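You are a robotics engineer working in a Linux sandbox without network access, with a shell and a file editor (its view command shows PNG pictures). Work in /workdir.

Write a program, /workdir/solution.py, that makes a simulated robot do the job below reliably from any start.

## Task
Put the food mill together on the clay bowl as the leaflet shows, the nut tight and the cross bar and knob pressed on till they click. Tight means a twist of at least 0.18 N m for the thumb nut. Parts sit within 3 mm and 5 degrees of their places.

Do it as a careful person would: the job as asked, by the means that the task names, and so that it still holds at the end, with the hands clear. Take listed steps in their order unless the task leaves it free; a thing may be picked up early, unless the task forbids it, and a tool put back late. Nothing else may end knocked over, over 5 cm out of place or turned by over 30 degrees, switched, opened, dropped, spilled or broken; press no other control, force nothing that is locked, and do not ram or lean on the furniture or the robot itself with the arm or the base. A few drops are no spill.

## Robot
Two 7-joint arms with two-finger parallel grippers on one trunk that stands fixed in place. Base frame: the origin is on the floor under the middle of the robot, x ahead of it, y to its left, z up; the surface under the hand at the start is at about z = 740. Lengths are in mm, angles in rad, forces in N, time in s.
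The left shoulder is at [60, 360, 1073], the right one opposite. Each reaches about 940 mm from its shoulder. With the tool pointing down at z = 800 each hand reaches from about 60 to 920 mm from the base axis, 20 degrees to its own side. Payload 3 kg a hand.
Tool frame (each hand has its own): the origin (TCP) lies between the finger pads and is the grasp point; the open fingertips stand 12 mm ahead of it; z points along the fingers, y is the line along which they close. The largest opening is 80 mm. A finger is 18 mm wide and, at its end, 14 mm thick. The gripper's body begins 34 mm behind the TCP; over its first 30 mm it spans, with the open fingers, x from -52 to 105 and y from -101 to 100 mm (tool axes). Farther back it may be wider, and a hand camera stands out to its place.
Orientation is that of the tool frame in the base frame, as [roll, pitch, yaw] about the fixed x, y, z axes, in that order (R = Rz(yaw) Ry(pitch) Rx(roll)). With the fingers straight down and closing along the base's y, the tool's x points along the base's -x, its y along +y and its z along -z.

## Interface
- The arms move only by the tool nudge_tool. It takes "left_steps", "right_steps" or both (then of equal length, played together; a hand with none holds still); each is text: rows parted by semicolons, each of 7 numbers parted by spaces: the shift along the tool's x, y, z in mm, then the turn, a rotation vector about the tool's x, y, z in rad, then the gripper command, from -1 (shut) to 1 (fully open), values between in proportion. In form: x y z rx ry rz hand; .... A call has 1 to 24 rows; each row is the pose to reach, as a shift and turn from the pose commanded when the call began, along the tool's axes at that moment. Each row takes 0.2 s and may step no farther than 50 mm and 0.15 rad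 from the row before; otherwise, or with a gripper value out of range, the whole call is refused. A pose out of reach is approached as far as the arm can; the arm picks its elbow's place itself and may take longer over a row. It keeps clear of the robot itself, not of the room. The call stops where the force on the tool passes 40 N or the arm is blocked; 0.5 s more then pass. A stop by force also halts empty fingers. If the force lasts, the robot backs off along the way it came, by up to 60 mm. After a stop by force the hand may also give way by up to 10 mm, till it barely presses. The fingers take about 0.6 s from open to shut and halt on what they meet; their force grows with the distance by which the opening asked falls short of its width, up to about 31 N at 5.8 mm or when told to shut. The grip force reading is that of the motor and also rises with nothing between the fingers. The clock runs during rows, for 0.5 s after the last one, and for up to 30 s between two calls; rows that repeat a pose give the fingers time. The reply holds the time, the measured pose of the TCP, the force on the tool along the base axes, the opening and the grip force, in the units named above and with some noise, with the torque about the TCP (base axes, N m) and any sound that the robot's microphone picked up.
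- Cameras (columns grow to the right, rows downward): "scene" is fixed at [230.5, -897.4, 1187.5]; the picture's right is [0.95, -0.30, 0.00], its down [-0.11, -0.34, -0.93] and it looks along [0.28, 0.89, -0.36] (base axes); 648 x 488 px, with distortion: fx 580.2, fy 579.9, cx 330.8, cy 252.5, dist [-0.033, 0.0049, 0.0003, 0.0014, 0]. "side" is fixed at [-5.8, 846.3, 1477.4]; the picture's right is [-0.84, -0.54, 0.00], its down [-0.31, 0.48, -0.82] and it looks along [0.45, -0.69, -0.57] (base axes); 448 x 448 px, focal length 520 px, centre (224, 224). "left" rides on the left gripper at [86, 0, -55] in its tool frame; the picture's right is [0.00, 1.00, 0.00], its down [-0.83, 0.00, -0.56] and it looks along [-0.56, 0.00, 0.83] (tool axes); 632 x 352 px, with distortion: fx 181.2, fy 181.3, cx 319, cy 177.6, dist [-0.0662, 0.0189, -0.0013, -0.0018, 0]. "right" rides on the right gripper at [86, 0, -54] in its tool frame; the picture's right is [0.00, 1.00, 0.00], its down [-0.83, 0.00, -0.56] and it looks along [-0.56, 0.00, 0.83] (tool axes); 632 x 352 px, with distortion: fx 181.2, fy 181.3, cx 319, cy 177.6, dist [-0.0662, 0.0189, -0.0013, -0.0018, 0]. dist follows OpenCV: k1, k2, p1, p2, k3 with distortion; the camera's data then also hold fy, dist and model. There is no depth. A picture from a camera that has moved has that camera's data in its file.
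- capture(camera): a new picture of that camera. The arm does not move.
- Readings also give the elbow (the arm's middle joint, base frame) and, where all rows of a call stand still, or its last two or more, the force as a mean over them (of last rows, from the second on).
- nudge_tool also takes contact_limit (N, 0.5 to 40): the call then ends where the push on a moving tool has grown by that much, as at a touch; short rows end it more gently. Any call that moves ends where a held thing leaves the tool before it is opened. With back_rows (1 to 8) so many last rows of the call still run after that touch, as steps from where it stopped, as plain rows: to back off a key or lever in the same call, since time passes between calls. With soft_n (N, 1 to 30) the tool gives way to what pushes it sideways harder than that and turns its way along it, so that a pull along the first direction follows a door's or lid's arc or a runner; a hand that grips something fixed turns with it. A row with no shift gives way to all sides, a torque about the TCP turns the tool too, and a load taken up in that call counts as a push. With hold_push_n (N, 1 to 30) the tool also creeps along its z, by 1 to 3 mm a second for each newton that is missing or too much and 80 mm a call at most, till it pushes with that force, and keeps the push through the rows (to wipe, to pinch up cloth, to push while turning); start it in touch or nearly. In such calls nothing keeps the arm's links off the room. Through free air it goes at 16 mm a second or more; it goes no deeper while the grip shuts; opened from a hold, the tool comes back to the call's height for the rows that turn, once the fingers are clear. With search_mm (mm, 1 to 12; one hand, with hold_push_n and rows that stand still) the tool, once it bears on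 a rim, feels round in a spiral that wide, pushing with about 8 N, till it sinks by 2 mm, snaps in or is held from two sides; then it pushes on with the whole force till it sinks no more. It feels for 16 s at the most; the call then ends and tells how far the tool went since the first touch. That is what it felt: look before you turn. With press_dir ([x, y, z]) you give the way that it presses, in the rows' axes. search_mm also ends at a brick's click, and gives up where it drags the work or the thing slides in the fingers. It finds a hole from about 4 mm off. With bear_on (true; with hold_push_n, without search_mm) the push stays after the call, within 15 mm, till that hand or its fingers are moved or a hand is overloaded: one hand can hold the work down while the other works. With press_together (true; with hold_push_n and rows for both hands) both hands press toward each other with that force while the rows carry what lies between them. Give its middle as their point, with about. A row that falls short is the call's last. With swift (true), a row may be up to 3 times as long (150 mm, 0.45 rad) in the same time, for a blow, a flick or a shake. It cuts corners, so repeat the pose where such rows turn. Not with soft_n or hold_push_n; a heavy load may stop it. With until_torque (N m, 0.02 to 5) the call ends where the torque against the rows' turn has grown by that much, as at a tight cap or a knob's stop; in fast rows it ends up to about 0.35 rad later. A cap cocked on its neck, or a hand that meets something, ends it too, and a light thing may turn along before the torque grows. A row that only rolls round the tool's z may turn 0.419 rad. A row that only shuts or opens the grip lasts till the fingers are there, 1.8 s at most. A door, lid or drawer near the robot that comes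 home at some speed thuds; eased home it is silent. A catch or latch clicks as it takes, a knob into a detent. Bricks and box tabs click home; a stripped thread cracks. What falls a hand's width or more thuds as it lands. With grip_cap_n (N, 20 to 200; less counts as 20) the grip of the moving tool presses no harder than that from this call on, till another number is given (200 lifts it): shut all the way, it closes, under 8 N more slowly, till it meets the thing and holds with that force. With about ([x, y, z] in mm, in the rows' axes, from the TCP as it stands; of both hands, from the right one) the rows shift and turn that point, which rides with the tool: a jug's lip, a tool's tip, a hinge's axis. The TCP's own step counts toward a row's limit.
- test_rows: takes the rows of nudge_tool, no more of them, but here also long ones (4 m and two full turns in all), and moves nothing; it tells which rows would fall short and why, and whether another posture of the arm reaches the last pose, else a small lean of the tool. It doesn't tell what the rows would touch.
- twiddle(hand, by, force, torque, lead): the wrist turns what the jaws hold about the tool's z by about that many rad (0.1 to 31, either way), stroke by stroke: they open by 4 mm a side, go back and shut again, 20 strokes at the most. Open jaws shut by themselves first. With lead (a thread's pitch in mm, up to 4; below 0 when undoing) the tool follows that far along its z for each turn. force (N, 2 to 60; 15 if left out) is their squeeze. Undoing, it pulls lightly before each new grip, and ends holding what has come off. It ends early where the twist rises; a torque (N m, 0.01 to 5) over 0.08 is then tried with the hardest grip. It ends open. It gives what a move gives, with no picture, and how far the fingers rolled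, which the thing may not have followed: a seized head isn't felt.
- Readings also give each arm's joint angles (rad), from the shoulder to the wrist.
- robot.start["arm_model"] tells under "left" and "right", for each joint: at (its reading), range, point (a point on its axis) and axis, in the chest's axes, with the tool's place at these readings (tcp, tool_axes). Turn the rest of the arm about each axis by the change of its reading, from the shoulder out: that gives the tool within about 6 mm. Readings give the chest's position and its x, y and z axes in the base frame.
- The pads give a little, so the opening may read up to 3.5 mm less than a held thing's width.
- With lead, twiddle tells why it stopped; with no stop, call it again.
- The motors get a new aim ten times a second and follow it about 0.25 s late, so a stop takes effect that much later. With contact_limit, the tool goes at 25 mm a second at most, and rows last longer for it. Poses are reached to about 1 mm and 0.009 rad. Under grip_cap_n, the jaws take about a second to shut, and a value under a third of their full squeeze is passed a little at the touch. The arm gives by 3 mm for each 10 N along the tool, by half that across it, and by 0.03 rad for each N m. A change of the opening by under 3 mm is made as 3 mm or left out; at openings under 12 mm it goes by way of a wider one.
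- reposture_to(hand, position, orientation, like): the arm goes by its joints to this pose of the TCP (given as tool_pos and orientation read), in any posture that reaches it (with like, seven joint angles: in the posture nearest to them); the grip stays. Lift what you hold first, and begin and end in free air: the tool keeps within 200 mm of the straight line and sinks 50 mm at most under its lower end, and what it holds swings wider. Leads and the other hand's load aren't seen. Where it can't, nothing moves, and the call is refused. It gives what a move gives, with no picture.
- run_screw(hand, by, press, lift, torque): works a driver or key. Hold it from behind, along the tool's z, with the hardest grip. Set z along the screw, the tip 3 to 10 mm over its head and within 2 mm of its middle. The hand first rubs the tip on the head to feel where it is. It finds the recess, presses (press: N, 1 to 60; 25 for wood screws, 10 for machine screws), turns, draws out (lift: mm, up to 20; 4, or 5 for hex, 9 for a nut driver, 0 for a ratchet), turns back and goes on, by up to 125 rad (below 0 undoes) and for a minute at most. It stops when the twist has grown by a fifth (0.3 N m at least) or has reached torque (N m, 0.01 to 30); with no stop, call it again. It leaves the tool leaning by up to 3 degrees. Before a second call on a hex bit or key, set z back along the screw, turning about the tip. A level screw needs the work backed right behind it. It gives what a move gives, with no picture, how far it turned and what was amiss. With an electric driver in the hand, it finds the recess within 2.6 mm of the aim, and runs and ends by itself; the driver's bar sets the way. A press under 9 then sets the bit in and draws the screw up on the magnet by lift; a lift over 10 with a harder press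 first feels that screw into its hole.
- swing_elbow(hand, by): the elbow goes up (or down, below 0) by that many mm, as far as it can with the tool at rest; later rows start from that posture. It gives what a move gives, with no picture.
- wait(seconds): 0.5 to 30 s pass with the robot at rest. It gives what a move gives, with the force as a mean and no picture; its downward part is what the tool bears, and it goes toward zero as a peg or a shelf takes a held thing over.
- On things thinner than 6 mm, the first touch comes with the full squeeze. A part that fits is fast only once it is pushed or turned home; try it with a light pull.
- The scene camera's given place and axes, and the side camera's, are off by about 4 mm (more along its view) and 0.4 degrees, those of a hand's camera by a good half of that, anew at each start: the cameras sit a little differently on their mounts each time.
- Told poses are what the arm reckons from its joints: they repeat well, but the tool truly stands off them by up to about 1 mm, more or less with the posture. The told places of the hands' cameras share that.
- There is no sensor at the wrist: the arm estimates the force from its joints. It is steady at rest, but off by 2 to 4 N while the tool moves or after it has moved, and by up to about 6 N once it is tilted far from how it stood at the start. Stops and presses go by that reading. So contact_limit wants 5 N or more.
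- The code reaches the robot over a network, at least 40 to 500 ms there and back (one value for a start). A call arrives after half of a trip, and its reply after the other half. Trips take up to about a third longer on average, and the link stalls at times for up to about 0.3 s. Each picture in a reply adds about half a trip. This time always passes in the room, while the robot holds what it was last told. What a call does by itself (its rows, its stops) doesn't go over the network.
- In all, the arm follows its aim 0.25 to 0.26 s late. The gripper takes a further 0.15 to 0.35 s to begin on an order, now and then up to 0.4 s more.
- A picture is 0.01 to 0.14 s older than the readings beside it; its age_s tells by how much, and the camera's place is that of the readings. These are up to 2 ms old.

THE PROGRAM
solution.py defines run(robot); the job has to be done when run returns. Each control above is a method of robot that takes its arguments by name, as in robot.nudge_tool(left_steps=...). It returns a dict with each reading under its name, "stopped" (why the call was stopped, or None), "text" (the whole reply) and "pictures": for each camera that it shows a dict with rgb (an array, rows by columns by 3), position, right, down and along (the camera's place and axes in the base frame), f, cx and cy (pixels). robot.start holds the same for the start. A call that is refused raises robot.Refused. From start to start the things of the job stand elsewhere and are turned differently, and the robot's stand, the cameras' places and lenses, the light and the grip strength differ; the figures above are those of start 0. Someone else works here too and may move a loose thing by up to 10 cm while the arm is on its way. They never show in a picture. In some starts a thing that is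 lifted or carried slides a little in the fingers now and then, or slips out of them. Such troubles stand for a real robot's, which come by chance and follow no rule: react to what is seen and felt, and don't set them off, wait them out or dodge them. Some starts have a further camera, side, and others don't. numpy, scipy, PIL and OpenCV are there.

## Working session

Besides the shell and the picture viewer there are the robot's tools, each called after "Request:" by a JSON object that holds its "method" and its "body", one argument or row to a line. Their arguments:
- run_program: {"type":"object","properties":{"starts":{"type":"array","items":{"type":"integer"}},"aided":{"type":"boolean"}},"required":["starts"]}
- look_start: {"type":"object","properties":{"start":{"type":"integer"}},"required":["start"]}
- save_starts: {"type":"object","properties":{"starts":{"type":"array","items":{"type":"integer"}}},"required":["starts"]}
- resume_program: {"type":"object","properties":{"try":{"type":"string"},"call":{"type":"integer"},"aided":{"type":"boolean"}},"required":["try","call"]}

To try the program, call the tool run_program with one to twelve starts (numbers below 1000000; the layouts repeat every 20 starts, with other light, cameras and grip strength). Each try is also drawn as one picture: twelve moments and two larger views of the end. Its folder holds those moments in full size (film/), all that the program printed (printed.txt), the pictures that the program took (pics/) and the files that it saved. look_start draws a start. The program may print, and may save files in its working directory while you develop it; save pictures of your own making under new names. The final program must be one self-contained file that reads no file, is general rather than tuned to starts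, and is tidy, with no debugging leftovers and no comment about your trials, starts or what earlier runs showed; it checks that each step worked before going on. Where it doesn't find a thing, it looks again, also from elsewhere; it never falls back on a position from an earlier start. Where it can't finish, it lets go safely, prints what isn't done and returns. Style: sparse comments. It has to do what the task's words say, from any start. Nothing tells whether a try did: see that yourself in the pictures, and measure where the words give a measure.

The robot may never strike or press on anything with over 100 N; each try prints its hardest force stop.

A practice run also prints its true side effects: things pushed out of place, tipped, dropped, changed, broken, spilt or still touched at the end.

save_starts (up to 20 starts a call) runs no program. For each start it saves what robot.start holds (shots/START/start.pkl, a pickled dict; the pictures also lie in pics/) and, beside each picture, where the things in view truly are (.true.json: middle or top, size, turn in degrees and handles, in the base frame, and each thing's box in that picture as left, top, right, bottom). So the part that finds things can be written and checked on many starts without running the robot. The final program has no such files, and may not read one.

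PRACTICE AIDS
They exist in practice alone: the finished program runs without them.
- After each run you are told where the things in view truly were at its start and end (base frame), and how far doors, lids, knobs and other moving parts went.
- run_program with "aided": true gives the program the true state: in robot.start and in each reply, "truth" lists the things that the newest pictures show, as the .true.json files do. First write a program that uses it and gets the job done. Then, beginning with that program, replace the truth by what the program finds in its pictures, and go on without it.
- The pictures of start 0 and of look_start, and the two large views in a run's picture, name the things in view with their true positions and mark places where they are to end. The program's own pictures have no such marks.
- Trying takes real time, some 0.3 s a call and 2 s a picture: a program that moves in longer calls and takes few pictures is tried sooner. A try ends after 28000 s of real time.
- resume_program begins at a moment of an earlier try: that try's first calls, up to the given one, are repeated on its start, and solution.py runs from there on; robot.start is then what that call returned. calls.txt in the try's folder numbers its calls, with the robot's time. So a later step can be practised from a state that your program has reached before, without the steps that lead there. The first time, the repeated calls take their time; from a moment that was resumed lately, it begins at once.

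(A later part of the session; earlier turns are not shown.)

```bash
cd /workdir; cat src/g_job.py
```

```text
# ---------------------------------------------------------------- the scene

SURVEY = ((380, 110, 0), (680, 130, 0), (760, 430, 0), (600, 470, -1.2))
SECOND_SURVEY = ((450, 0, 0.6), (620, 20, -0.6), (700, 290, 0.6), (420, 330, -0.7))
THINGS = (BOWL, HOPPER, BOARD, LEAFLET, BAR, SIEVE, PADDLE, KNOB, NUT, CRANK, SPRING)
SURE = 0.52


def flipped(kind, pose):
    return pose @ Pose(2 * kind.middle * UP, turn([math.pi, 0, 0]))


def alike(kind, pose, reference):
    """Of the poses that look the same as this one, the nearest to the reference."""
    if kind is SPRING and pose.R[:, 2] @ reference.R[:, 2] < 0:
        pose = flipped(kind, pose)
    twist = (pose.inv @ reference).yaw
    return pose @ upright((0, 0, 0), twist - (kind.turns < ROUND) * wrap(twist, 2 * math.pi / kind.turns))


class Scene:
    """Where the things were last seen, and which of them belong to the mill by now."""

    def __init__(self):
        self.poses, self.mill, self.table, self.hopper_yaw = {}, [], None, 0.0

    def cloud(self, near=None, without=(), poses=None):
        poses = {**self.poses, **(poses or {})}
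        points = np.vstack([np.zeros((0, 3))] + [pose(k.bulk) for k, pose in poses.items() if k not in without])
        return points if near is None else points[np.linalg.norm(points[:, :2] - near[:2], axis=1) < 420]

    def loose_top(self, carried):
        """The top of the tallest thing that someone may have moved meanwhile."""
        return self.cloud(without=(LEAFLET, carried, *self.mill))[:, 2].max(initial=TABLE + 20)

    def others(self, kind):
        return [(other.shape, self.poses[other]) for other in self.mill if other is not kind]

    def search(self, kind, chart, known):
        allowed = chart.cover(self.table, 4)
        for other in known:
            alike = other.colour == kind.colour or (kind is SPRING and other is not BOARD)
            if other is not kind and (alike or other in (BOWL, HOPPER, LEAFLET)):
                allowed &= ~chart.cover(self.poses[other](other.bulk * (0.8 if other is BOWL else 1)), 4)
        rating, pose = find(kind, chart, allowed, self.poses.get(BOARD), self.poses.get(kind))
        note("search", kind, rating, pose)  # dev
        return pose if rating > SURE else None

    def survey(self, views):
        chart = Chart(views, (150, -700), (1150, 800))
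        if self.table is None:
            self.table = chart.places(np.argwhere(chart.table_top()))
        known = list(self.mill)
        for kind in THINGS:
            pose = None if kind in self.mill else self.search(kind, chart, known)
            if pose is not None:
                self.poses[kind] = pose
                known.append(kind)
        self.poses = {kind: self.poses[kind] for kind in known}

    def spot(self, kind, views):
        """Looks for a loose thing round its last place. The newest view has to show it, too."""
        middle = self.poses[kind](kind.middle)[:2]
        pose = self.search(kind, Chart(views, middle - 160, middle + 160), self.poses)
        if pose is None:
            return False
        if kind is SPRING:
            pose = fit(kind.shape, pose, views, (3, 3, 0.1, 0.003, 0.003, 0.1))[0]
        self.poses[kind] = pose
        return judge(kind, pose, views[-1:], np.zeros(6), reaches=(2,))[0] > 0.7 * SURE

    def spot_mill(self, views):
        """Measures the hopper on the bowl, and takes the parts in it along."""
        last, slack = self.poses[HOPPER], (5, 5, 1, 0.004, 0.004, 0.1)
        pose, support = fit(HOPPER.shape, last, views, slack, self.others(HOPPER))
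        note("mill", HOPPER, support, pose)  # dev
        if support < 0.33:
            chart = Chart(views, last.p[:2] - 160, last.p[:2] + 160)
            guesses = chart.search(HOPPER, upright(last.p * UP), np.ones(chart.size, bool))
            fits = [fit(HOPPER.shape, guess, views, slack, self.others(HOPPER)) for _, guess in guesses]
            pose, support = max(fits + [(pose, support)], key=lambda found: found[1])
        if support < 0.25:
            raise Trouble("the mill is not where it was")
        pose = upright(pose.p, pose.yaw)
        for kind in self.mill:
            if kind is not BOWL or norm(pose.p - last.p) > 12:
                self.poses[kind] = pose @ last.inv @ self.poses[kind]

    def refine(self, kind, views, slack):
        pose, support = fit(kind.shape, self.poses[kind], views, slack, self.others(kind), (4, 3, 2, 2, 1.5))
        note("refine", kind, support, pose)  # dev
        if support > 0.25:
            self.poses[kind] = pose
        return support > 0.25

    def seats(self, part):
        """The poses in which the part is in its place."""
        seat = self.poses[part.base] @ part.seat
        yaw = self.mill_yaw(part.kind)
        return [upright(seat.p, yaw + 2 * math.pi * k / part.kind.turns) for k in range(part.kind.turns)]

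    def mill_yaw(self, kind):
        if kind is HOPPER:
            return self.hopper_yaw
        yaw = self.poses[HOPPER].yaw
        return yaw + wrap(self.poses[PADDLE].yaw - yaw, math.pi / 2) if kind is CRANK else yaw


# ---------------------------------------------------------------- the job

Option = collections.namedtuple("Option", "cost arm tool grip goal")
by_cost = operator.itemgetter(0)
STROKE, TIGHT = 0.73, 0.24
TAPS = [r * level(2 * math.pi * k / count) for r, count in ((0, 1), (1.2, 6), (0, 1), (2.3, 8)) for k in range(count)]


class Job:
    def __init__(self, robot):
        readings = dict(robot.start)
        self.arms = [Arm(robot, name, readings) for name in ("left", "right")]
        self.scene = Scene()

    # ---- getting about

    def fits_through(self, arm, tool, cloud, margin):
        gaps = list(clearance(arm, tool, arm.gap, cloud))
        if arm.load:
            bulk, pose = arm.load.kind.bulk, tool @ arm.held
            gaps += [box_gap(pose.inv(cloud), bulk.min(0), bulk.max(0)), pose(bulk)[:, 2].min() - TABLE]
        return min(gaps) > margin

    def obstacles(self, arm, near=None):
        return self.scene.cloud(near, [arm.load.kind] if arm.load else [])

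    def travel(self, arm, goal):
        """Goes over whatever lies between, and carries no higher than it has to."""
        start, cloud, pace = arm.aim, self.obstacles(arm), 24.0 if arm.load else 40.0
        far = norm((goal.p - start.p)[:2]) > 110 or start.apart(goal)[1] > 0.5
        floor = min(start.p[2], goal.p[2])
        if far and arm.load:
            hang = start.p[2] - (start @ arm.held)(arm.load.kind.bulk)[:, 2].min()
            floor = max(floor, self.scene.loose_top(arm.load.kind) + 12 + hang)
        elif far:
            floor = max(floor, TABLE + 125 if LEAFLET in self.scene.poses else 1075)
        path, needs = [start] + arm.swing(start, goal.at_height(start.p[2]), pace), []
        for pose in path:
            near = cloud[np.linalg.norm(cloud[:, :2] - pose.p[:2], axis=1) < 420]
            z = max(floor, near[:, 2].max(initial=0) + 120)
            while z > floor and self.fits_through(arm, pose.at_height(max(z - 12, floor)), near, 20 if far else 9):
                z = max(z - 12, floor)
            needs.append(min(z, 1120))
        needs[0], needs[-1] = max(needs[0], start.p[2] * (not far)), max(needs[-1], goal.p[2])
        heights = [min(max(needs[:k + 2]), max(needs[max(k - 1, 0):])) for k in range(len(path))]
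        stations = [start] + [pose.at_height(z) for pose, z in zip(path, heights)] + [goal]
        arm.follow([pose for a, b in zip(stations, stations[1:]) if max(a.apart(b)) > 1e-3
                    for pose in straight(a, b, pace + 1)] or [goal])

    def park(self, arm):
        if arm.pose.apart(arm.rest)[0] > 20:
            self.travel(arm, arm.rest)

    def make_way(self, arm):
        for other in self.arms:
            if other is not arm:
                self.park(other)

    def look_from(self, arm, tool, offsets):
        """Views from beside and above the tool pose, each as far up as it takes to be clear."""
        views, cloud = [], self.obstacles(arm, tool.p)
        for aside, above in offsets:
            pose = tool.moved(aside * unit(tool.R[:, 1] * (1, 1, 0)) + above * UP)
            while arm.skeleton(pose)[2] < 0 and norm((pose.p - arm.shoulder)[:2]) > 500:
                pose = pose.moved(8 * unit((arm.shoulder - pose.p) * (1, 1, 0)))
                if norm(pose.p - tool.p) > 160:
                    break
            while pose.p[2] < 1100 and not self.fits_through(arm, pose, cloud, 12):
                pose = pose.raised(10)
            self.travel(arm, pose)
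            views.append(arm.look())
        return views

    def survey(self, stations=SURVEY):
        views = []
        for arm in self.arms:
            self.make_way(arm)
            arm.opening, shots = WIDE, []
            for x, y, yaw in stations:
                self.travel(arm, hand_pose((x, y * arm.side, 1075), yaw * arm.side, -0.17))
                shots.append(arm.shot())
            self.park(arm)
            shots.append(arm.shot())
            if arm.mount is MOUNT:
                arm.calibrate(shots)
            views += [arm.view(*shot) for shot in shots]
        self.scene.survey(views)

    def require(self, *kinds):
        for stations in (SURVEY, SECOND_SURVEY, None):
            missing = [kind.name for kind in kinds if kind not in self.scene.poses]
            if not missing:
                return
            if stations is None:
                raise Trouble(f"the {missing[0]} was not found")
            self.survey(stations)

    # ---- planning

    def options(self, part, start, goals, poses=None):
        """Ways to take the part from start to one of the goals, the easiest first."""
        kind, costs, options = part.kind, {}, []
        clouds = {"from": self.scene.cloud(start.p, poses={**(poses or {}), kind: start})}
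        if goals:
            clouds["to"] = self.scene.cloud(goals[0].p, [kind], poses)

        def cost(arm, tool, grip, where):
            key = (arm.name, where, *np.round([*tool.p, *30 * tool.R.ravel()]))
            if key not in costs:
                costs[key] = strain(arm, tool, grip.opening, clouds[where])
            return costs[key]

        fallen = start.tilt > 0.6
        uses = ["fallen"] if fallen else ["any"] if goals and not on_table(goals[0]) else ["any", "relay"]
        starts = [start, flipped(kind, start)] if fallen and kind is SPRING else [start]
        for arm, pose, grip in itertools.product(self.arms, starts, part.grips):
            tool = pose @ grip.pose
            if grip.use in uses and (taking := grip.bother + cost(arm, tool, grip, "from")) < math.inf:
                ends = [(cost(arm, (goal @ grip.pose).raised(part.drop(grip, goal) + 3), grip, "to")
                         + 0.1 * part.drop(grip, goal) * (kind is SIEVE), goal) for goal in goals]
                placing, goal = min(ends, key=lambda end: end[0], default=(0, None))
                if placing < math.inf:
                    options.append(Option(taking + placing, arm, tool, grip, goal))
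        return sorted(options, key=by_cost)

    def free_places(self, part):
        """Poses on bare table, far from other things and within reach of both arms."""
        kind, hull = part.kind, cv2.convexHull(np.float32(self.scene.table))
        cloud, radius = self.scene.cloud(without=[kind])[::3], np.linalg.norm(kind.bulk[:, :2], axis=1).max()
        rated = []
        for x, y in itertools.product(range(300, 860, 35), range(-420, 421, 35)):
            room = (np.linalg.norm(cloud[:, :2] - (x, y), axis=1) - 0.7 * np.minimum(cloud[:, 2] - TABLE, 100)).min()
            reach = max(norm(arm.shoulder[:2] - (x, y)) for arm in self.arms)
            if room > radius + 15 and cv2.pointPolygonTest(hull, (x, y), True) > radius + 25:
                rated.append((max(reach - 700, 0) - min(room - radius, 70), x, y))
        chosen = []
        for _, x, y in sorted(rated):
            if all(math.dist((x, y), place) > 100 for place in chosen):
                chosen.append((x, y))
        count = ROUND // 2 if kind.turns < ROUND else ROUND
        return [[upright((x, y, TABLE), 2 * math.pi * k / count) for k in range(count)] for x, y in chosen[:6]]

    def first_in_reach(self, part, options):
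        for option in options[:60:3]:
            _, arm, tool, grip, goal = option
            self.make_way(arm)
            end = (goal @ grip.pose).raised(part.drop(grip, goal))
            if arm.reaches(tool.raised(110), tool, tool.raised(110), end.raised(80), end):
                return option
        return None

    def plan(self, part):
        """A way straight to the part's seat, else to a place on the table from which there is one."""
        start, seats = self.scene.poses[part.kind], self.scene.seats(part)
        direct = self.options(part, start, seats)
        note("options", part.kind, [(round(o[0], 1), o[1].name) for o in direct[:2]])  # dev
        if choice := self.first_in_reach(part, [option for option in direct if option.cost < 8]):
            return choice
        relays = []
        for places in self.free_places(part):
            for goals in [places] if part.kind.turns == ROUND else [[place] for place in places]:
                there = self.options(part, start, goals)
                if there and (onward := self.options(part, there[0].goal, seats)):
                    relays += [option._replace(cost=option.cost + onward[0].cost) for option in there[:6]]
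            if len(relays) > 10:
                break
        note("relays", part.kind, [(round(o[0], 1), o[1].name) for o in sorted(relays, key=by_cost)[:2]])  # dev
        if choice := self.first_in_reach(part, sorted(direct + relays, key=by_cost)):
            return choice
        raise Trouble(f"no way to take the {part.kind.name}")

    def teams(self, shaft, towards, cloud):
        """The arms that could hold the crank and turn the nut, the easiest pair first."""
        fork, wrench = holding_poses(shaft, towards)
        teams = []
        for holder, turner in itertools.permutations(self.arms):
            cost = strain(holder, fork, 30, cloud) + strain(holder, backed(fork, 50), 30, cloud)
            cost += max(strain(turner, wrench.moved(spin=k * STROKE * UP), 36, cloud) for k in (-1, 1))
            cost += abs(wrap(heading(holder.shoulder - shaft) - towards)) ** 2
            cost += 4 * max(0, math.cos(heading(turner.shoulder - shaft) - towards))
            if cost < math.inf:
                teams.append((cost, holder, turner))
        return sorted(teams, key=by_cost)

    def choose_hopper_yaw(self):
        """The crank has to point at an arm that can hold it, and the handle must not bar the way to the parts."""
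        scene, rated = self.scene, []
        seat = (scene.poses[BOWL] @ PARTS[HOPPER].seat).p
        for yaw in np.linspace(-math.pi, math.pi, 24, endpoint=False):
            mill = {HOPPER: upright(seat, yaw)}
            teams = self.teams(seat + 6 * UP, yaw, scene.cloud(seat, [k for k in PARTS if k is not HOPPER], mill))
            if not teams:
                continue
            cost, bulk = teams[0][0], mill[HOPPER](HOPPER.bulk[::4])
            for kind in (k for k in PARTS if k is not HOPPER and k in scene.poses):
                points = scene.poses[kind](kind.bulk[::4])
                apart = np.linalg.norm(points[:, None, :2] - bulk[:, :2], axis=2).min()
                if apart < 130:
                    taking = self.options(PARTS[kind], scene.poses[kind], [], mill)
                    cost += min(taking[0][0] if taking else 20, 20) - 1.5 + 30 * (apart < 8)
            placing = self.options(PARTS[HOPPER], scene.poses[HOPPER], list(mill.values()))
            rated.append((cost + min(placing[0][0] if placing else 8, 8), yaw, teams[0][1]))
        note("yaws", [(round(c, 1), round(math.degrees(y))) for c, y, _ in sorted(rated, key=by_cost)[:4]])  # dev
        for _, yaw, holder in sorted(rated, key=by_cost):
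            fork = holding_poses(seat + 6 * UP, yaw)[0]
            if holder.reaches(backed(fork, 50).raised(60), backed(fork, 50), fork):
                scene.hopper_yaw = yaw
                return
        raise Trouble("no arm could hold the crank")

    # ---- taking and placing

    def approach(self, part):
        """Brings a hand over the part, and tells how to take it from where it lies now."""
        kind, scene = part.kind, self.scene
        for _ in range(5):
            self.require(kind)
            option = self.plan(part)
            arm, expected = option.arm, scene.poses[kind]
            arm.opening = option.grip.opening
            if not scene.spot(kind, self.look_from(arm, option.tool, ((-35, 85), (35, 85), (0, 45)))):
                if not scene.spot(kind, self.look_from(arm, option.tool, ((40, 170), (-40, 150)))):
                    del scene.poses[kind]
                continue
            seen = alike(kind, scene.poses[kind], expected)
            tool = seen @ expected.inv @ option.tool
            shift, angle = seen.apart(expected)
            if shift < 15 and angle < 0.25 and strain(arm, tool, arm.opening, scene.cloud(tool.p)) < math.inf:
                return option._replace(tool=tool)
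        raise Trouble(f"the {kind.name} was not in sight")

    def take(self, part, arm, tool, grip):
        arm.settle(backed(tool, 30))
        note("grasp", part.kind, tool)  # dev
        if arm.feel(tool, tool.R[:, 2], 3.5, 7) > 3:
            raise Trouble(f"something is in the way to the {part.kind.name}")
        arm.grip, arm.held = grip, Pose(arm.pose.inv(tool.p) * (1, 0, 1)) @ grip.pose.inv
        arm.jaws(SHUT, grip_cap_n=200)
        if not max(grip.width - 4, 1.5) < arm.gap < grip.width + 3:
            raise Trouble(f"the fingers missed the {part.kind.name}")
        arm.load = part
        arm.move(arm.aim.raised(25), 6)

    def check_load(self, arm, views):
        """Measures how the part sits in the fingers."""
        kind, views = arm.load.kind, [view.from_tool() for view in views]
        spin = 0.05 if kind is PADDLE else 0.02
        snug = fit(kind.shape, arm.held, views, (0.5, 0.4, 0.5, 0.01, 0.02, spin), reaches=(4, 3, 2, 2, 1.5))
        note("snug", kind, snug[1], arm.held, snug[0])  # dev
        slid = [fit(kind.shape, (Pose((x, 0, z), turn([0, pivot, 0])) @ arm.held), views, (3, 0.4, 3, 0.01, 0.1, spin))
                for x, z, pivot in ((0, 0, 0), (0, 5, 0), (4, 2, 0), (-4, 2, 0), (0, 2, 0.2), (0, 2, -0.2))]
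        slid = max(slid, key=lambda found: found[1])
        note("slid", kind, slid[1], arm.held, slid[0])  # dev
        if kind is not SPRING:
            arm.held = slid[0] if slid[1] > snug[1] + 0.03 else snug[0]

    def set_down(self, arm, goal):
        self.check_load(arm, self.look_from(arm, goal @ arm.held.inv, ((0, 30),)))
        tool = goal @ arm.held.inv
        arm.settle(tool.raised(10))
        arm.feel(tool.raised(-4), -UP, 1.5, 6)
        self.let_go(arm)

    def let_go(self, arm):
        self.scene.poses[arm.load.kind] = arm.pose @ arm.held
        arm.jaws(arm.grip.opening)
        arm.move(backed(arm.aim, 45), 12)

    def line_up(self, arm, goal):
        """Measures the held part and its seat, and brings the one over the other."""
        part, scene = arm.load, self.scene
        top = scene.cloud(without=set(THINGS) - {BOWL, *scene.mill})[:, 2].max()
        hover = max(part.lead, top - goal.p[2]) + 14
        views = self.look_from(arm, goal @ arm.held.inv, ((-32, hover + 10), (32, hover + 10), (0, hover)))
        self.check_load(arm, views)
        views = [view.without((view.tool @ arm.held)(part.kind.bulk)) for view in views]
        if part.base is BOWL:
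            scene.spot(BOWL, views)
        else:
            scene.spot_mill(views)
        if part.base in (PADDLE, CRANK):
            scene.refine(part.base, views, (0.7, 0.7, 0.3, 0.003, 0.003, 0.05))
        seat = min(scene.seats(part), key=lambda pose: pose.apart(goal)[1])
        tool = seat @ arm.held.inv
        note("seat", part.kind, seat, tool)  # dev
        self.travel(arm, tool.raised(hover))
        arm.settle(tool.raised(part.lead + 4), 12)
        return seat

    def lower(self, arm, seat):
        """Lowers the part, tapping round where it is blocked. Tells whether it has gone in."""
        part, tool = arm.load, seat @ arm.held.inv
        end = part.drop(arm.grip, seat) or -1.5
        for tap in TAPS:
            aim = tool.moved(tap)
            if tap is not TAPS[0]:
                arm.follow([arm.aim.raised(3), aim.at_height(arm.aim.p[2] + 3)])
            short = end + arm.feel(aim.raised(end), -UP, 1.8, 9 if part.clicks else 6)
            note("down", part.kind, tap, short)  # dev
            if short < max(part.leeway, end + 4):
                return True
        arm.move(arm.aim.at_height(tool.p[2] + part.lead + 14), 5)
        return False

    def insert(self, arm, goal):
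        part, scene = arm.load, self.scene
        for _ in range(2):
            seat = self.line_up(arm, goal)
            if self.lower(arm, seat):
                break
        else:
            raise Trouble(f"the {part.kind.name} does not go on")
        if part.kind is PADDLE:
            seat = self.centre_paddle(arm, seat)
        if part.clicks:
            self.press_home(arm)
        self.let_go(arm)
        scene.poses[part.kind] = seat

    def centre_paddle(self, arm, seat):
        """The sieve has play in the hopper, and the cross bar only fits a shaft that stands in the middle."""
        seat = Pose((*self.scene.poses[HOPPER].p[:2], seat.p[2]), seat.R)
        tool = seat @ arm.held.inv
        arm.follow([arm.aim.raised(3), tool.at_height(arm.aim.p[2] + 4)])
        arm.feel(tool.raised(-1.5), -UP, 1.8, 6)
        return seat

    def press_home(self, arm):
        for limit in (14, 18, 22, 26, 30, 0):
            if "snap" in arm.heard or "click" in arm.heard:
                return
            if limit:
                arm.feel(arm.aim.raised(-6 - 0.35 * limit), -UP, 1.2, limit)
                note("press", limit, arm.heard, arm.pose)  # dev
        raise Trouble("it did not click")

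    def confirm(self, arm, kind, tool):
        """Checks from two sides that the part sits in its place."""
        scene = self.scene
        views = self.look_from(arm, tool, ((35, 70), (-35, 70)))
        if kind is not HOPPER:
            scene.spot_mill(views)
        seat = scene.poses[kind]
        pose, support = fit(kind.shape, seat, views, (2, 2, 2, 0.03, 0.03, 0.1), scene.others(kind))
        note("confirm", kind, support, seat, pose)  # dev
        scene.poses[kind] = seat if kind is SPRING else upright((*pose.p[:2], seat.p[2]), pose.yaw)
        scene.mill = list(dict.fromkeys([BOWL, *scene.mill, kind]))

    def mount(self, part):
        for _ in range(8):
            try:
                _, arm, tool, grip, goal = self.approach(part)
                self.take(part, arm, tool, grip)
                if on_table(goal):
                    self.set_down(arm, goal)
                    continue
                arm.heard = ""
                self.insert(arm, goal)
                self.confirm(arm, part.kind, goal @ grip.pose)
                return
            except Slip as slip:
                print(f"The {part.kind.name} slipped out of the fingers.")
                note("SLIP", part.kind, slip.arm.pose)  # dev
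                self.look_for(slip.arm, part.kind)
            except Trouble as trouble:
                print(f"Trouble with the {part.kind.name}: {trouble}.")
                note("TROUBLE", str(trouble))  # dev
                self.withdraw()
        raise Trouble(f"the {part.kind.name} is not in its place")

    # ---- when things go wrong

    def look_for(self, arm, kind):
        """Looks for a thing that has fallen out of this hand."""
        scene, below = self.scene, (arm.pose @ arm.held).at_height(TABLE)
        scene.poses[kind] = below = upright(below.p, below.yaw)
        arm.opening = WIDE
        arm.move(arm.aim.raised(40), 12)
        above = hand_pose(below.p, heading(below.p - arm.shoulder), -0.17)
        if not scene.spot(kind, self.look_from(arm, above, ((-90, 190), (90, 190), (0, 150)))):
            del scene.poses[kind]

    def withdraw(self):
        """Takes both hands up and away, and puts whatever they hold on a free place."""
        for arm in self.arms:
            if arm.pose.apart(arm.rest)[0] < 20:
                continue
            with contextlib.suppress(Trouble):
                if not arm.load:
                    arm.jaws(max(arm.opening, min(arm.gap + 14, WIDE)))
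                    arm.move(backed(arm.aim, 45), 8)
                    continue
                arm.move(arm.aim.raised(arm.load.lead + 20), 8)
                self.put_aside(arm)

    def put_aside(self, arm):
        part = arm.load
        for places in self.free_places(part):
            cloud = self.scene.cloud(places[0].p, [part.kind])
            cost, goal = min(((strain(arm, goal @ arm.held.inv, arm.grip.opening, cloud), goal) for goal in places), key=by_cost)
            if cost < math.inf:
                return self.set_down(arm, goal)
        raise Trouble(f"no room to put the {part.kind.name} down")

    # ---- the nut

    def fork_crank(self):
        """One hand takes the crank's pin loosely between its fingers. Tells which, and which is left to turn."""
        scene = self.scene
        shaft, towards = scene.poses[PADDLE].p, scene.poses[HOPPER].yaw + 0.05
        fork, _ = holding_poses(shaft, scene.poses[CRANK].yaw)
        for _, holder, turner in self.teams(shaft, towards, scene.cloud(shaft)):
            self.make_way(holder)
            if holder.reaches(backed(fork, 50).raised(60), backed(fork, 50), fork):
                break
        else:
            raise Trouble("no arm can hold the crank")
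        holder.opening = 30
        self.travel(holder, backed(fork, 50))
        holder.settle(backed(fork, 30))
        if holder.feel(fork, fork.R[:, 2], 4, 8) > 4:
            raise Trouble("something is in the way to the crank's pin")
        holder.jaws(13)
        holder.move(holding_poses(shaft, towards)[0], 4)
        return holder, turner, towards

    def tighten(self):
        """Turns the nut stroke by stroke. Its twist shows in the force with which the crank bears on the fork."""
        scene = self.scene
        holder, turner, towards = self.fork_crank()
        shaft = scene.poses[PADDLE].p
        wrench = holding_poses(shaft, towards)[1]
        turner.opening = 36
        self.travel(turner, wrench.raised(60))
        turner.settle(wrench.raised(25))
        if turner.feel(wrench, -UP, 4, 8) > 3:
            raise Trouble("something is in the way to the nut")
        off_centre = (scene.poses[BOWL].p - shaft) * (1, 1, 0)
        wrench = wrench.moved(off_centre * min(1, 2 / (norm(off_centre) + 1e-6)))

        def bearing():
            return holder.reading("force") @ level(towards - math.pi / 2) * CRANK_PIN / 1000

        squeeze, peaks = 20, [0.0]
        for stroke in range(60):
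            turner.jaws(33)
            turner.roll_to(wrench.raised(-min(0.2 * stroke, 1.5)).moved(spin=STROKE * UP))
            rest, left, twists = bearing(), 2 * STROKE, [0.0]
            turner.jaws(SHUT, grip_cap_n=squeeze)
            if turner.gap < 20:
                raise Trouble("the nut is not on its stud")
            while left > 0.01 and max(twists) < TIGHT:
                step = min(left, 2 * STROKE if stroke < 18 and peaks[-1] < 0.06 else 0.3 if twists[-1] > 0.1 else STROKE)
                stopped = turner.roll(step, until_torque=0.5)
                twists.append(bearing() - rest)
                left = 0 if stopped else left - step
            peaks.append(max(twists))
            note("stroke", stroke, twists, NUT)  # dev
            if peaks[-1] >= TIGHT or min(peaks[-2:]) >= 0.21:
                break
            if min(peaks[-2:]) > 0.1:
                squeeze += 4
        else:
            raise Trouble("the nut does not get tight")
        turner.jaws(36)
        turner.move(turner.aim.raised(70), 15)
        self.park(turner)
        holder.jaws(30)
        holder.move(backed(holder.aim, 50), 12)
        scene.poses[NUT] = scene.poses[NUT].raised(-6)
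        scene.poses[CRANK] = upright(scene.poses[CRANK].p, towards - 0.05)
        self.park(holder)
        self.confirm(turner, NUT, wrench)

    def assemble(self):
        self.require(BOWL, HOPPER)
        self.choose_hopper_yaw()
        for kind, part in PARTS.items():
            self.mount(part)
            if kind is NUT:
                self.tighten()
        for arm in self.arms:
            self.park(arm)
```

```bash
cd /workdir; cat src/a_geom.py src/b_shape.py src/c_parts.py
```

```text
"""Assembles the food mill on the clay bowl. Lengths in mm, angles in rad, forces in N."""
import collections
import contextlib
import copy
import functools
import itertools
import math
import operator

import cv2
import numpy as np
from scipy import ndimage
from scipy.spatial.transform import Rotation

UP = np.array([0.0, 0.0, 1.0])
TABLE = 740.0


# ---------------------------------------------------------------- geometry

def vec(*values):
    return np.array(values, float)


def unit(v):
    return v / np.maximum(np.linalg.norm(v, axis=-1, keepdims=True), 1e-9)


def norm(v):
    return float(np.linalg.norm(v))


def wrap(angle, period=2 * math.pi):
    return (angle + period / 2) % period - period / 2


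def heading(v):
    return math.atan2(v[1], v[0])


def level(angle):
    return vec(math.cos(angle), math.sin(angle), 0)


def turn(rotvec):
    return cv2.Rodrigues(np.asarray(rotvec, float))[0]


def rotvec(matrix):
    return Rotation.from_matrix(matrix).as_rotvec()


class Pose:
    def __init__(self, p=(0, 0, 0), R=np.eye(3)):
        self.p, self.R = np.array(p, float), np.array(R, float)

    def __matmul__(self, other):
        return Pose(self(other.p), self.R @ other.R)

    def __call__(self, points):
        return np.asarray(points, float) @ self.R.T + self.p

    @property
    def inv(self):
        return Pose(-self.R.T @ self.p, self.R.T)

    @property
    def yaw(self):
        return math.atan2(self.R[1, 0] - self.R[0, 1], self.R[0, 0] + self.R[1, 1])

    @property
    def tilt(self):
        return math.acos(np.clip(self.R[2, 2], -1, 1))

    def moved(self, shift=(0, 0, 0), spin=(0, 0, 0)):
        return Pose(self.p + shift, turn(spin) @ self.R)

    def raised(self, dz):
        return self.moved(dz * UP)

    def at_height(self, z):
        return self.raised(z - self.p[2])

    def apart(self, other):
        return norm(self.p - other.p), norm(rotvec(self.R @ other.R.T))


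def upright(p, yaw=0.0):
    return Pose(p, turn(yaw * UP))


def hand_pose(p, yaw, pitch=0.0, roll=0.0):
    """Fingers down, the camera looking along yaw; pitch swings the fingers on that way, roll to its left."""
    return Pose(p, turn(yaw * UP) @ turn([0, -pitch, 0]) @ turn([roll, 0, 0]) @ np.diag([-1.0, 1, -1]))


# ---------------------------------------------------------------- edge models

class Shape:
    """The edges of a part in its own frame: z up its axis, the origin in its underside."""

    def __init__(self):
        self.points, self.tangents, self.facing = np.zeros((3, 0, 3))
        self.bands = np.zeros((0, 5))
        self.discs = np.zeros((0, 4))
        self.plates = []
        self.wells = []

    def curve(self, points, tangents, facing=None):
        facing = np.zeros_like(points) if facing is None else facing
        self.points = np.vstack([self.points, points])
        self.tangents = np.vstack([self.tangents, unit(tangents)])
        self.facing = np.vstack([self.facing, facing])
        return self

    def line(self, a, b, facing=(0, 0, 0), step=1.5):
        a, b = vec(*a), vec(*b)
        n = max(1, round((norm(b - a) - 1) / step))
        share = (np.arange(n)[:, None] + 1) / (n + 1)
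        return self.curve(a + share * (b - a), np.tile(b - a, (n, 1)), np.tile(facing, (n, 1)))

    def ring(self, r, z, at=(0, 0), outward=0.0, span=(0, 2 * math.pi), rise=0.0):
        n = max(4, int(np.clip(4 * round(r), 20, 140) * (span[1] - span[0]) / 2 / math.pi))
        share = (np.arange(n) + 0.5) / n
        a = span[0] + share * (span[1] - span[0])
        radial = np.c_[np.cos(a), np.sin(a), np.zeros(n)]
        along = np.cross(UP, radial) * r * (span[1] - span[0]) + rise * UP
        return self.curve(vec(*at, z) + r * radial + np.outer(share * rise, UP), along, outward * radial)

    def lathe(self, profile, at=(0, 0), solid=True, step=1.5):
        for (r0, z0), (r1, z1) in zip(profile, profile[1:]):
            if z1 > z0:
                n = max(1, round((z1 - z0) / step))
                share = (np.arange(n) + 0.5) / n
                rows = np.c_[np.tile(at, (n, 1)), r0 + share * (r1 - r0), z0 + share * (z1 - z0)]
                self.bands = np.vstack([self.bands, np.c_[rows, np.full(n, (r1 - r0) / (z1 - z0))]])
                if solid:
                    self.discs = np.vstack([self.discs, rows, [*at, r1, z1]])
        return self

    def outline(self, corners, z, step=1.5):
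        for a, b in zip(corners, corners[1:] + corners[:1]):
            self.line((*a, z), (*b, z), step=step)
        return self

    def plate(self, corners, z0, z1, step=1.5):
        """A convex plate; its corners run anticlockwise."""
        self.outline(corners, z1, step)
        for a, b in zip(corners, corners[1:] + corners[:1]):
            self.line((*a, z0), (*b, z0), unit(vec(b[1] - a[1], a[0] - b[0], 0)), step)
        self.plates.append((np.array(corners, float), z1))
        return self

    def hides(self, points, eye):
        rays = eye - points
        rise = np.where(np.abs(rays[:, 2]) < 1e-3, 1e-3, rays[:, 2])

        def crossing(z):
            share = (z - points[:, 2, None]) / rise[:, None]
            between = (share * np.abs(rise[:, None]) > 0.4) & (share < 1)
            return points[:, None, :2] + share[..., None] * rays[:, None, :2], between

        xy, between = crossing(self.discs[:, 3])
        hidden = (between & (((xy - self.discs[:, :2]) ** 2).sum(2) < (self.discs[:, 2] - 0.25) ** 2)).any(1)
        for corners, z in self.plates:
            xy, between = crossing(z)
            side, off = unit(np.roll(corners, -1, 0) - corners), xy - corners
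            hidden |= between[:, 0] & (side[:, 0] * off[..., 1] - side[:, 1] * off[..., 0] > -0.3).all(1)
        for r_in, r_out, z in self.wells:
            xy, between = crossing(z)
            inside = np.hypot(points[:, 0], points[:, 1]) < r_in
            reach = np.linalg.norm(xy[:, 0], axis=1)
            hidden |= between[:, 0] & np.where(inside, reach > r_in - 1, reach < r_out + 1)
        return hidden

    def edges(self, eye):
        """Points and tangents of all edges as seen from the eye, and which of them show."""
        at, r, z, slope = self.bands[:, :2], *self.bands[:, 2:].T
        to_eye = eye[:2] - at
        cosine = (r + slope * (eye[2] - z)) / np.maximum(np.linalg.norm(to_eye, axis=1), 1e-6)
        points, tangents = [self.points], [self.tangents]
        shown = [((eye - self.points) * self.facing).sum(1) >= 0]
        for side in (-1, 1):
            a = np.arctan2(to_eye[:, 1], to_eye[:, 0]) + side * np.arccos(np.clip(cosine, -1, 1))
            points.append(np.c_[at[:, 0] + r * np.cos(a), at[:, 1] + r * np.sin(a), z])
            tangents.append(unit(np.cross(np.c_[np.cos(a), np.sin(a), -slope], eye - points[-1])))
            shown.append(np.abs(cosine) < 0.98)
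        points = np.vstack(points)
        return points, np.vstack(tangents), np.hstack(shown) & ~self.hides(points, eye)


def box(x0, x1, y0, y1):
    return [(x0, y0), (x1, y0), (x1, y1), (x0, y1)]


def slab(x0, x1, y0, y1, z, step=5):
    """Points on a level rectangle."""
    xs, ys = (np.linspace(a, b, math.ceil((b - a) / step) + 1) for a, b in ((x0, x1), (y0, y1)))
    return np.array(list(itertools.product(xs, ys, [z])))


def turned(profile, at=(0, 0), step=5):
    """Points on a turned surface."""
    line = np.vstack([np.linspace(a, b, math.ceil(math.dist(a, b) / step) + 1) for a, b in zip(profile, profile[1:])])
    return np.array([vec(*at, z) + r * level(a) for r, z in line
                     for a in np.linspace(0, 2 * math.pi, math.ceil(7 * r / step) + 2)[1:]])


# ---------------------------------------------------------------- the things

ROUND = 24
LYING = (math.pi / 2, 0, 0)
CRANK_PIN = 68.0
WALL_LEAN = 0.405


class Kind:
    """A thing's looks and bulk. Turns tells in how many yaws it is the same."""

    def __init__(self, name, colour, turns, shape, bulk, patch=None, heights=(0, 7), fallen=(),
                 slack=(5, 5, 2, 0.01, 0.01, 0.1), crisp=1.0):
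        self.name, self.colour, self.turns, self.shape, self.bulk = name, colour, turns, shape, np.vstack(bulk)
        self.patch, self.slack, self.crisp = self.bulk if patch is None else patch, slack, crisp
        self.middle = (self.bulk.min(0) + self.bulk.max(0)) / 2
        self.rests = []
        for spin, z in itertools.product(((0, 0, 0), *fallen), heights):
            pose = Pose(R=turn(spin))
            lowest = min(0, pose(self.bulk)[:, 2].min())
            self.rests.append(pose.moved(np.r_[-pose(self.middle)[:2], TABLE + z - lowest]))

    @functools.cache
    def template(self, rest):
        """The edges as seen from above, spots of the thing's colour, and a halo round them."""
        patch = rest(self.patch)
        points, tangents, shown = self.shape.edges(rest.inv(patch.mean(0) + 3000 * UP))
        picked = np.flatnonzero(shown)[::max(1, shown.sum() // 45)]
        tops = {tuple(cell): point for point in patch[patch[:, 2].argsort()] for cell in [(point[:2] / 4).round()]}
        tops = np.array([tops[cell] for cell in sorted(tops)])
        corners = cv2.convexHull(np.float32(tops[:, :2]))[:, 0]
        outline = np.vstack([np.linspace(a, b, math.ceil(math.dist(a, b) / 2), endpoint=False)
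                             for a, b in zip(corners, np.roll(corners, -1, 0))])
        outward = unit(np.roll(outline, 2, 0) - np.roll(outline, -2, 0)) @ [[0, 1], [-1, 0]]
        halo = (outline + 7 * outward)[::max(1, len(outline) // 16)]
        nearest = np.linalg.norm(halo[:, None] - tops[:, :2], axis=2).argmin(1)
        spots = np.vstack([np.random.default_rng(0).permutation(some)[:14] for some in (tops, patch)])
        spots -= 2 * unit(spots - patch.mean(0))
        return rest(points[picked]), tangents[picked] @ rest.R.T, spots, np.c_[halo, tops[nearest, 2]]

    def yaws(self, rest):
        if self.turns == ROUND and rest.tilt < 0.1:
            return [0.0]
        span = 2 * math.pi / (self.turns if rest.tilt < 0.1 else 1)
        return np.linspace(0, span, math.ceil(span * np.linalg.norm(self.bulk, axis=1).max() / 7), endpoint=False)


def bowl_kind():
    shape = Shape().ring(95.1, 79.5).ring(89.1, 79.5)
    return Kind("bowl", "clay", ROUND, shape, [turned([(50, 0), (80, 35), (95, 70), (95, 81), (89, 81)])],
                turned([(0, 8), (45, 8), (75, 38), (92, 80)]), heights=(0,))


def hopper_kind():
    shape = Shape().ring(82.4, 69.4).ring(48, 2.7)
    shape.wells.append((82.4, 86.5, 69.4))
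    handle = slab(-11, 11, -190, -99, 66)
    bulk = [turned([(48, 2), (56, 2), (82.4, 64), (86.5, 69.4), (82.4, 69.4)]), handle + 8 * UP, handle - 12 * UP,
            slab(-5, 5, -99, -86, 69)]
    for k in (-1, 1):
        shape.ring(86.5, 69.4, span=(k * 0.16, k * (math.pi - 0.16))[::k])
        shape.line((k * 103.3, -11.4, 69.4), (k * 103.3, 11.4, 69.4)).lathe([(3.5, 70), (3.5, 79)], (k * 95, 0))
        shape.line((k * 10.5, -108, 66), (k * 10.5, -180, 66), step=4)
        for y in (-11.4, 11.4):
            shape.line((k * 87, y, 69.4), (k * 103.3, y, 69.4))
        bulk += [slab(-8, 8, -11.4, 11.4, 69.4) + (k * 95, 0, 0), turned([(3.5, 72), (3.5, 81)], (k * 95, 0))]
    bulk += [upright((0, 0, 0), math.radians(a))(slab(68, 105, -7, 7, z)) for a in (-30, 90, 210) for z in (18, 32)]
    return Kind("hopper", "green", 1, shape, bulk, handle, heights=(0,))


def sieve_kind():
    shape = Shape().ring(54, 2.4).lathe([(6, 3), (6, 18)]).ring(6, 18.5).ring(3.9, 21)
    return Kind("sieve", "steel", ROUND, shape, [turned([(54, 0), (54, 2.4), (6, 2.4), (6, 21), (0, 21)])])


def paddle_kind():
    shape = Shape().lathe([(12.7, 12), (12.7, 26)]).ring(12.7, 27).lathe([(6, 26), (6, 74)]).ring(6, 74)
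    shape.outline(box(-4.15, 4.15, -4.15, 4.15), 81.3).lathe([(3, 81), (3, 91)]).ring(1.9, 92)
    bulk = [turned([(12.7, 0), (12.7, 27), (6, 27), (6, 80), (3, 81), (3, 92)], step=4)]
    for start in (0, math.pi):
        shape.ring(50, 2.1, span=(start, start + 2), rise=16.8)
        for a, z in ((start, 2.1), (start + 2, 18.9)):
            shape.line(15 * level(a) + z * UP, 49 * level(a) + z * UP)
        bulk += [[r * level(start + a) + (2.1 + 8.4 * a) * UP for r in range(15, 51, 5) for a in np.linspace(0, 2, r // 2)]]
    return Kind("paddle", "steel", 2, shape, bulk)


def spring_kind():
    shape = Shape().lathe([(9.5, 1), (9.5, 34)]).ring(9.5, 33.5).ring(9.5, 1)
    return Kind("spring", "coil", ROUND, shape, [turned([(9.7, 0), (9.7, 35), (7.5, 35)], step=3)], fallen=[LYING],
                slack=(0.4, 0.4, 0.1, 0.003, 0.003, 0.01), crisp=0.1)


def bar_kind():
    shape = Shape().plate(box(-103.4, 103.4, -12, 12), 0, 8, step=3)
    shape.ring(4.25, 8, (95, 0)).ring(4.25, 8, (-95, 0)).ring(6.8, 8)
    return Kind("bar", "green", 2, shape, [slab(-104, 104, -12, 12, z, 4) for z in (0, 8)], heights=(0, 15))


def crank_kind():
    pin = (CRANK_PIN, 0)
    shape = Shape().outline(box(-4.8, 4.8, -4.8, 4.8), 7.5).lathe([(4, 8), (4, 24)], pin).ring(4, 24.5, pin)
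    shape.ring(2.5, 26, pin).line((-11, -5, 7.5), (-11, 5, 7.5)).line((78, -3, 7.5), (78, 3, 7.5))
    for k in (-1, 1):
        shape.line((-5, k * 10.6, 7.5), (73, k * 7.9, 7.5)).line((-5, k * 10.6, 0), (73, k * 7.9, 0), (0, k, 0))
    shape.plates.append((np.array([(-10, -10.5), (77, -7.6), (77, 7.6), (-10, 10.5)]), 7.5))
    bulk = [slab(-11, 78, -9, 9, z, 4) for z in (0, 7.5)] + [turned([(4, 10), (4, 26)], pin, step=3)]
    return Kind("crank", "steel", 1, shape, bulk, heights=(0, 7, 15), slack=(5, 5, 4, 0.1, 0.1, 0.1))


def nut_kind():
    shape = Shape().ring(12.7, 15).ring(3.25, 15).lathe([(12.7, 0), (12.7, 15)]).ring(12.7, 0)
    return Kind("nut", "brass", ROUND, shape, [turned([(12.7, 0), (12.7, 15), (4, 15)], step=3)])


def knob_kind():
    profile = [(11.7, 0), (11.7, 18.6), (15.6, 24.3), (15.6, 32), (15, 36), (12.5, 38)]
    shape = Shape().lathe(profile, step=2).ring(11.7, 0).ring(15.6, 32).ring(15, 36).ring(12.5, 38)
    return Kind("knob", "green", ROUND, shape, [turned(profile + [(0, 38)], step=3)])


def board_kind():
    shape = Shape().outline(box(-135, 135, -75, 75), 7, step=8)
    top = slab(-135, 135, -75, 75, 7)
    bulk = [top, turned([(6, 7), (6, 17), (0, 17)], (100, -41))]
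    for x in (-85, -35, 40):
        shape.line((x - 4, -66, 15), (x - 4, 66, 15), step=8).line((x + 4, -66, 15), (x + 4, 66, 15), step=8)
        bulk.append(slab(x - 4, x + 4, -71, 71, 15))
    return Kind("board", "wood", 1, shape, bulk, top, heights=(0,))


def leaflet_kind():
    lean = Pose((0, -96.5, 3), turn([1.05, 0, 0]))
    shape = Shape().line((-210, -96.5, 3), (210, -96.5, 3), step=10)
    for x in (-210, 210):
        shape.line(lean((x, 0, 0)), lean((x, 130, 0)), step=10)
    bulk = [lean(slab(-211, 211, 0, 303, 0, 8)), slab(-211, 211, -96, 96, 4, 12)]
    return Kind("leaflet", "steel", 1, shape, bulk, lean(slab(-210, 210, 0, 40, 0)), heights=(0,))


BOWL, HOPPER, SIEVE, PADDLE, SPRING = bowl_kind(), hopper_kind(), sieve_kind(), paddle_kind(), spring_kind()
BAR, CRANK, NUT, KNOB, BOARD, LEAFLET = bar_kind(), crank_kind(), nut_kind(), knob_kind(), board_kind(), leaflet_kind()
```

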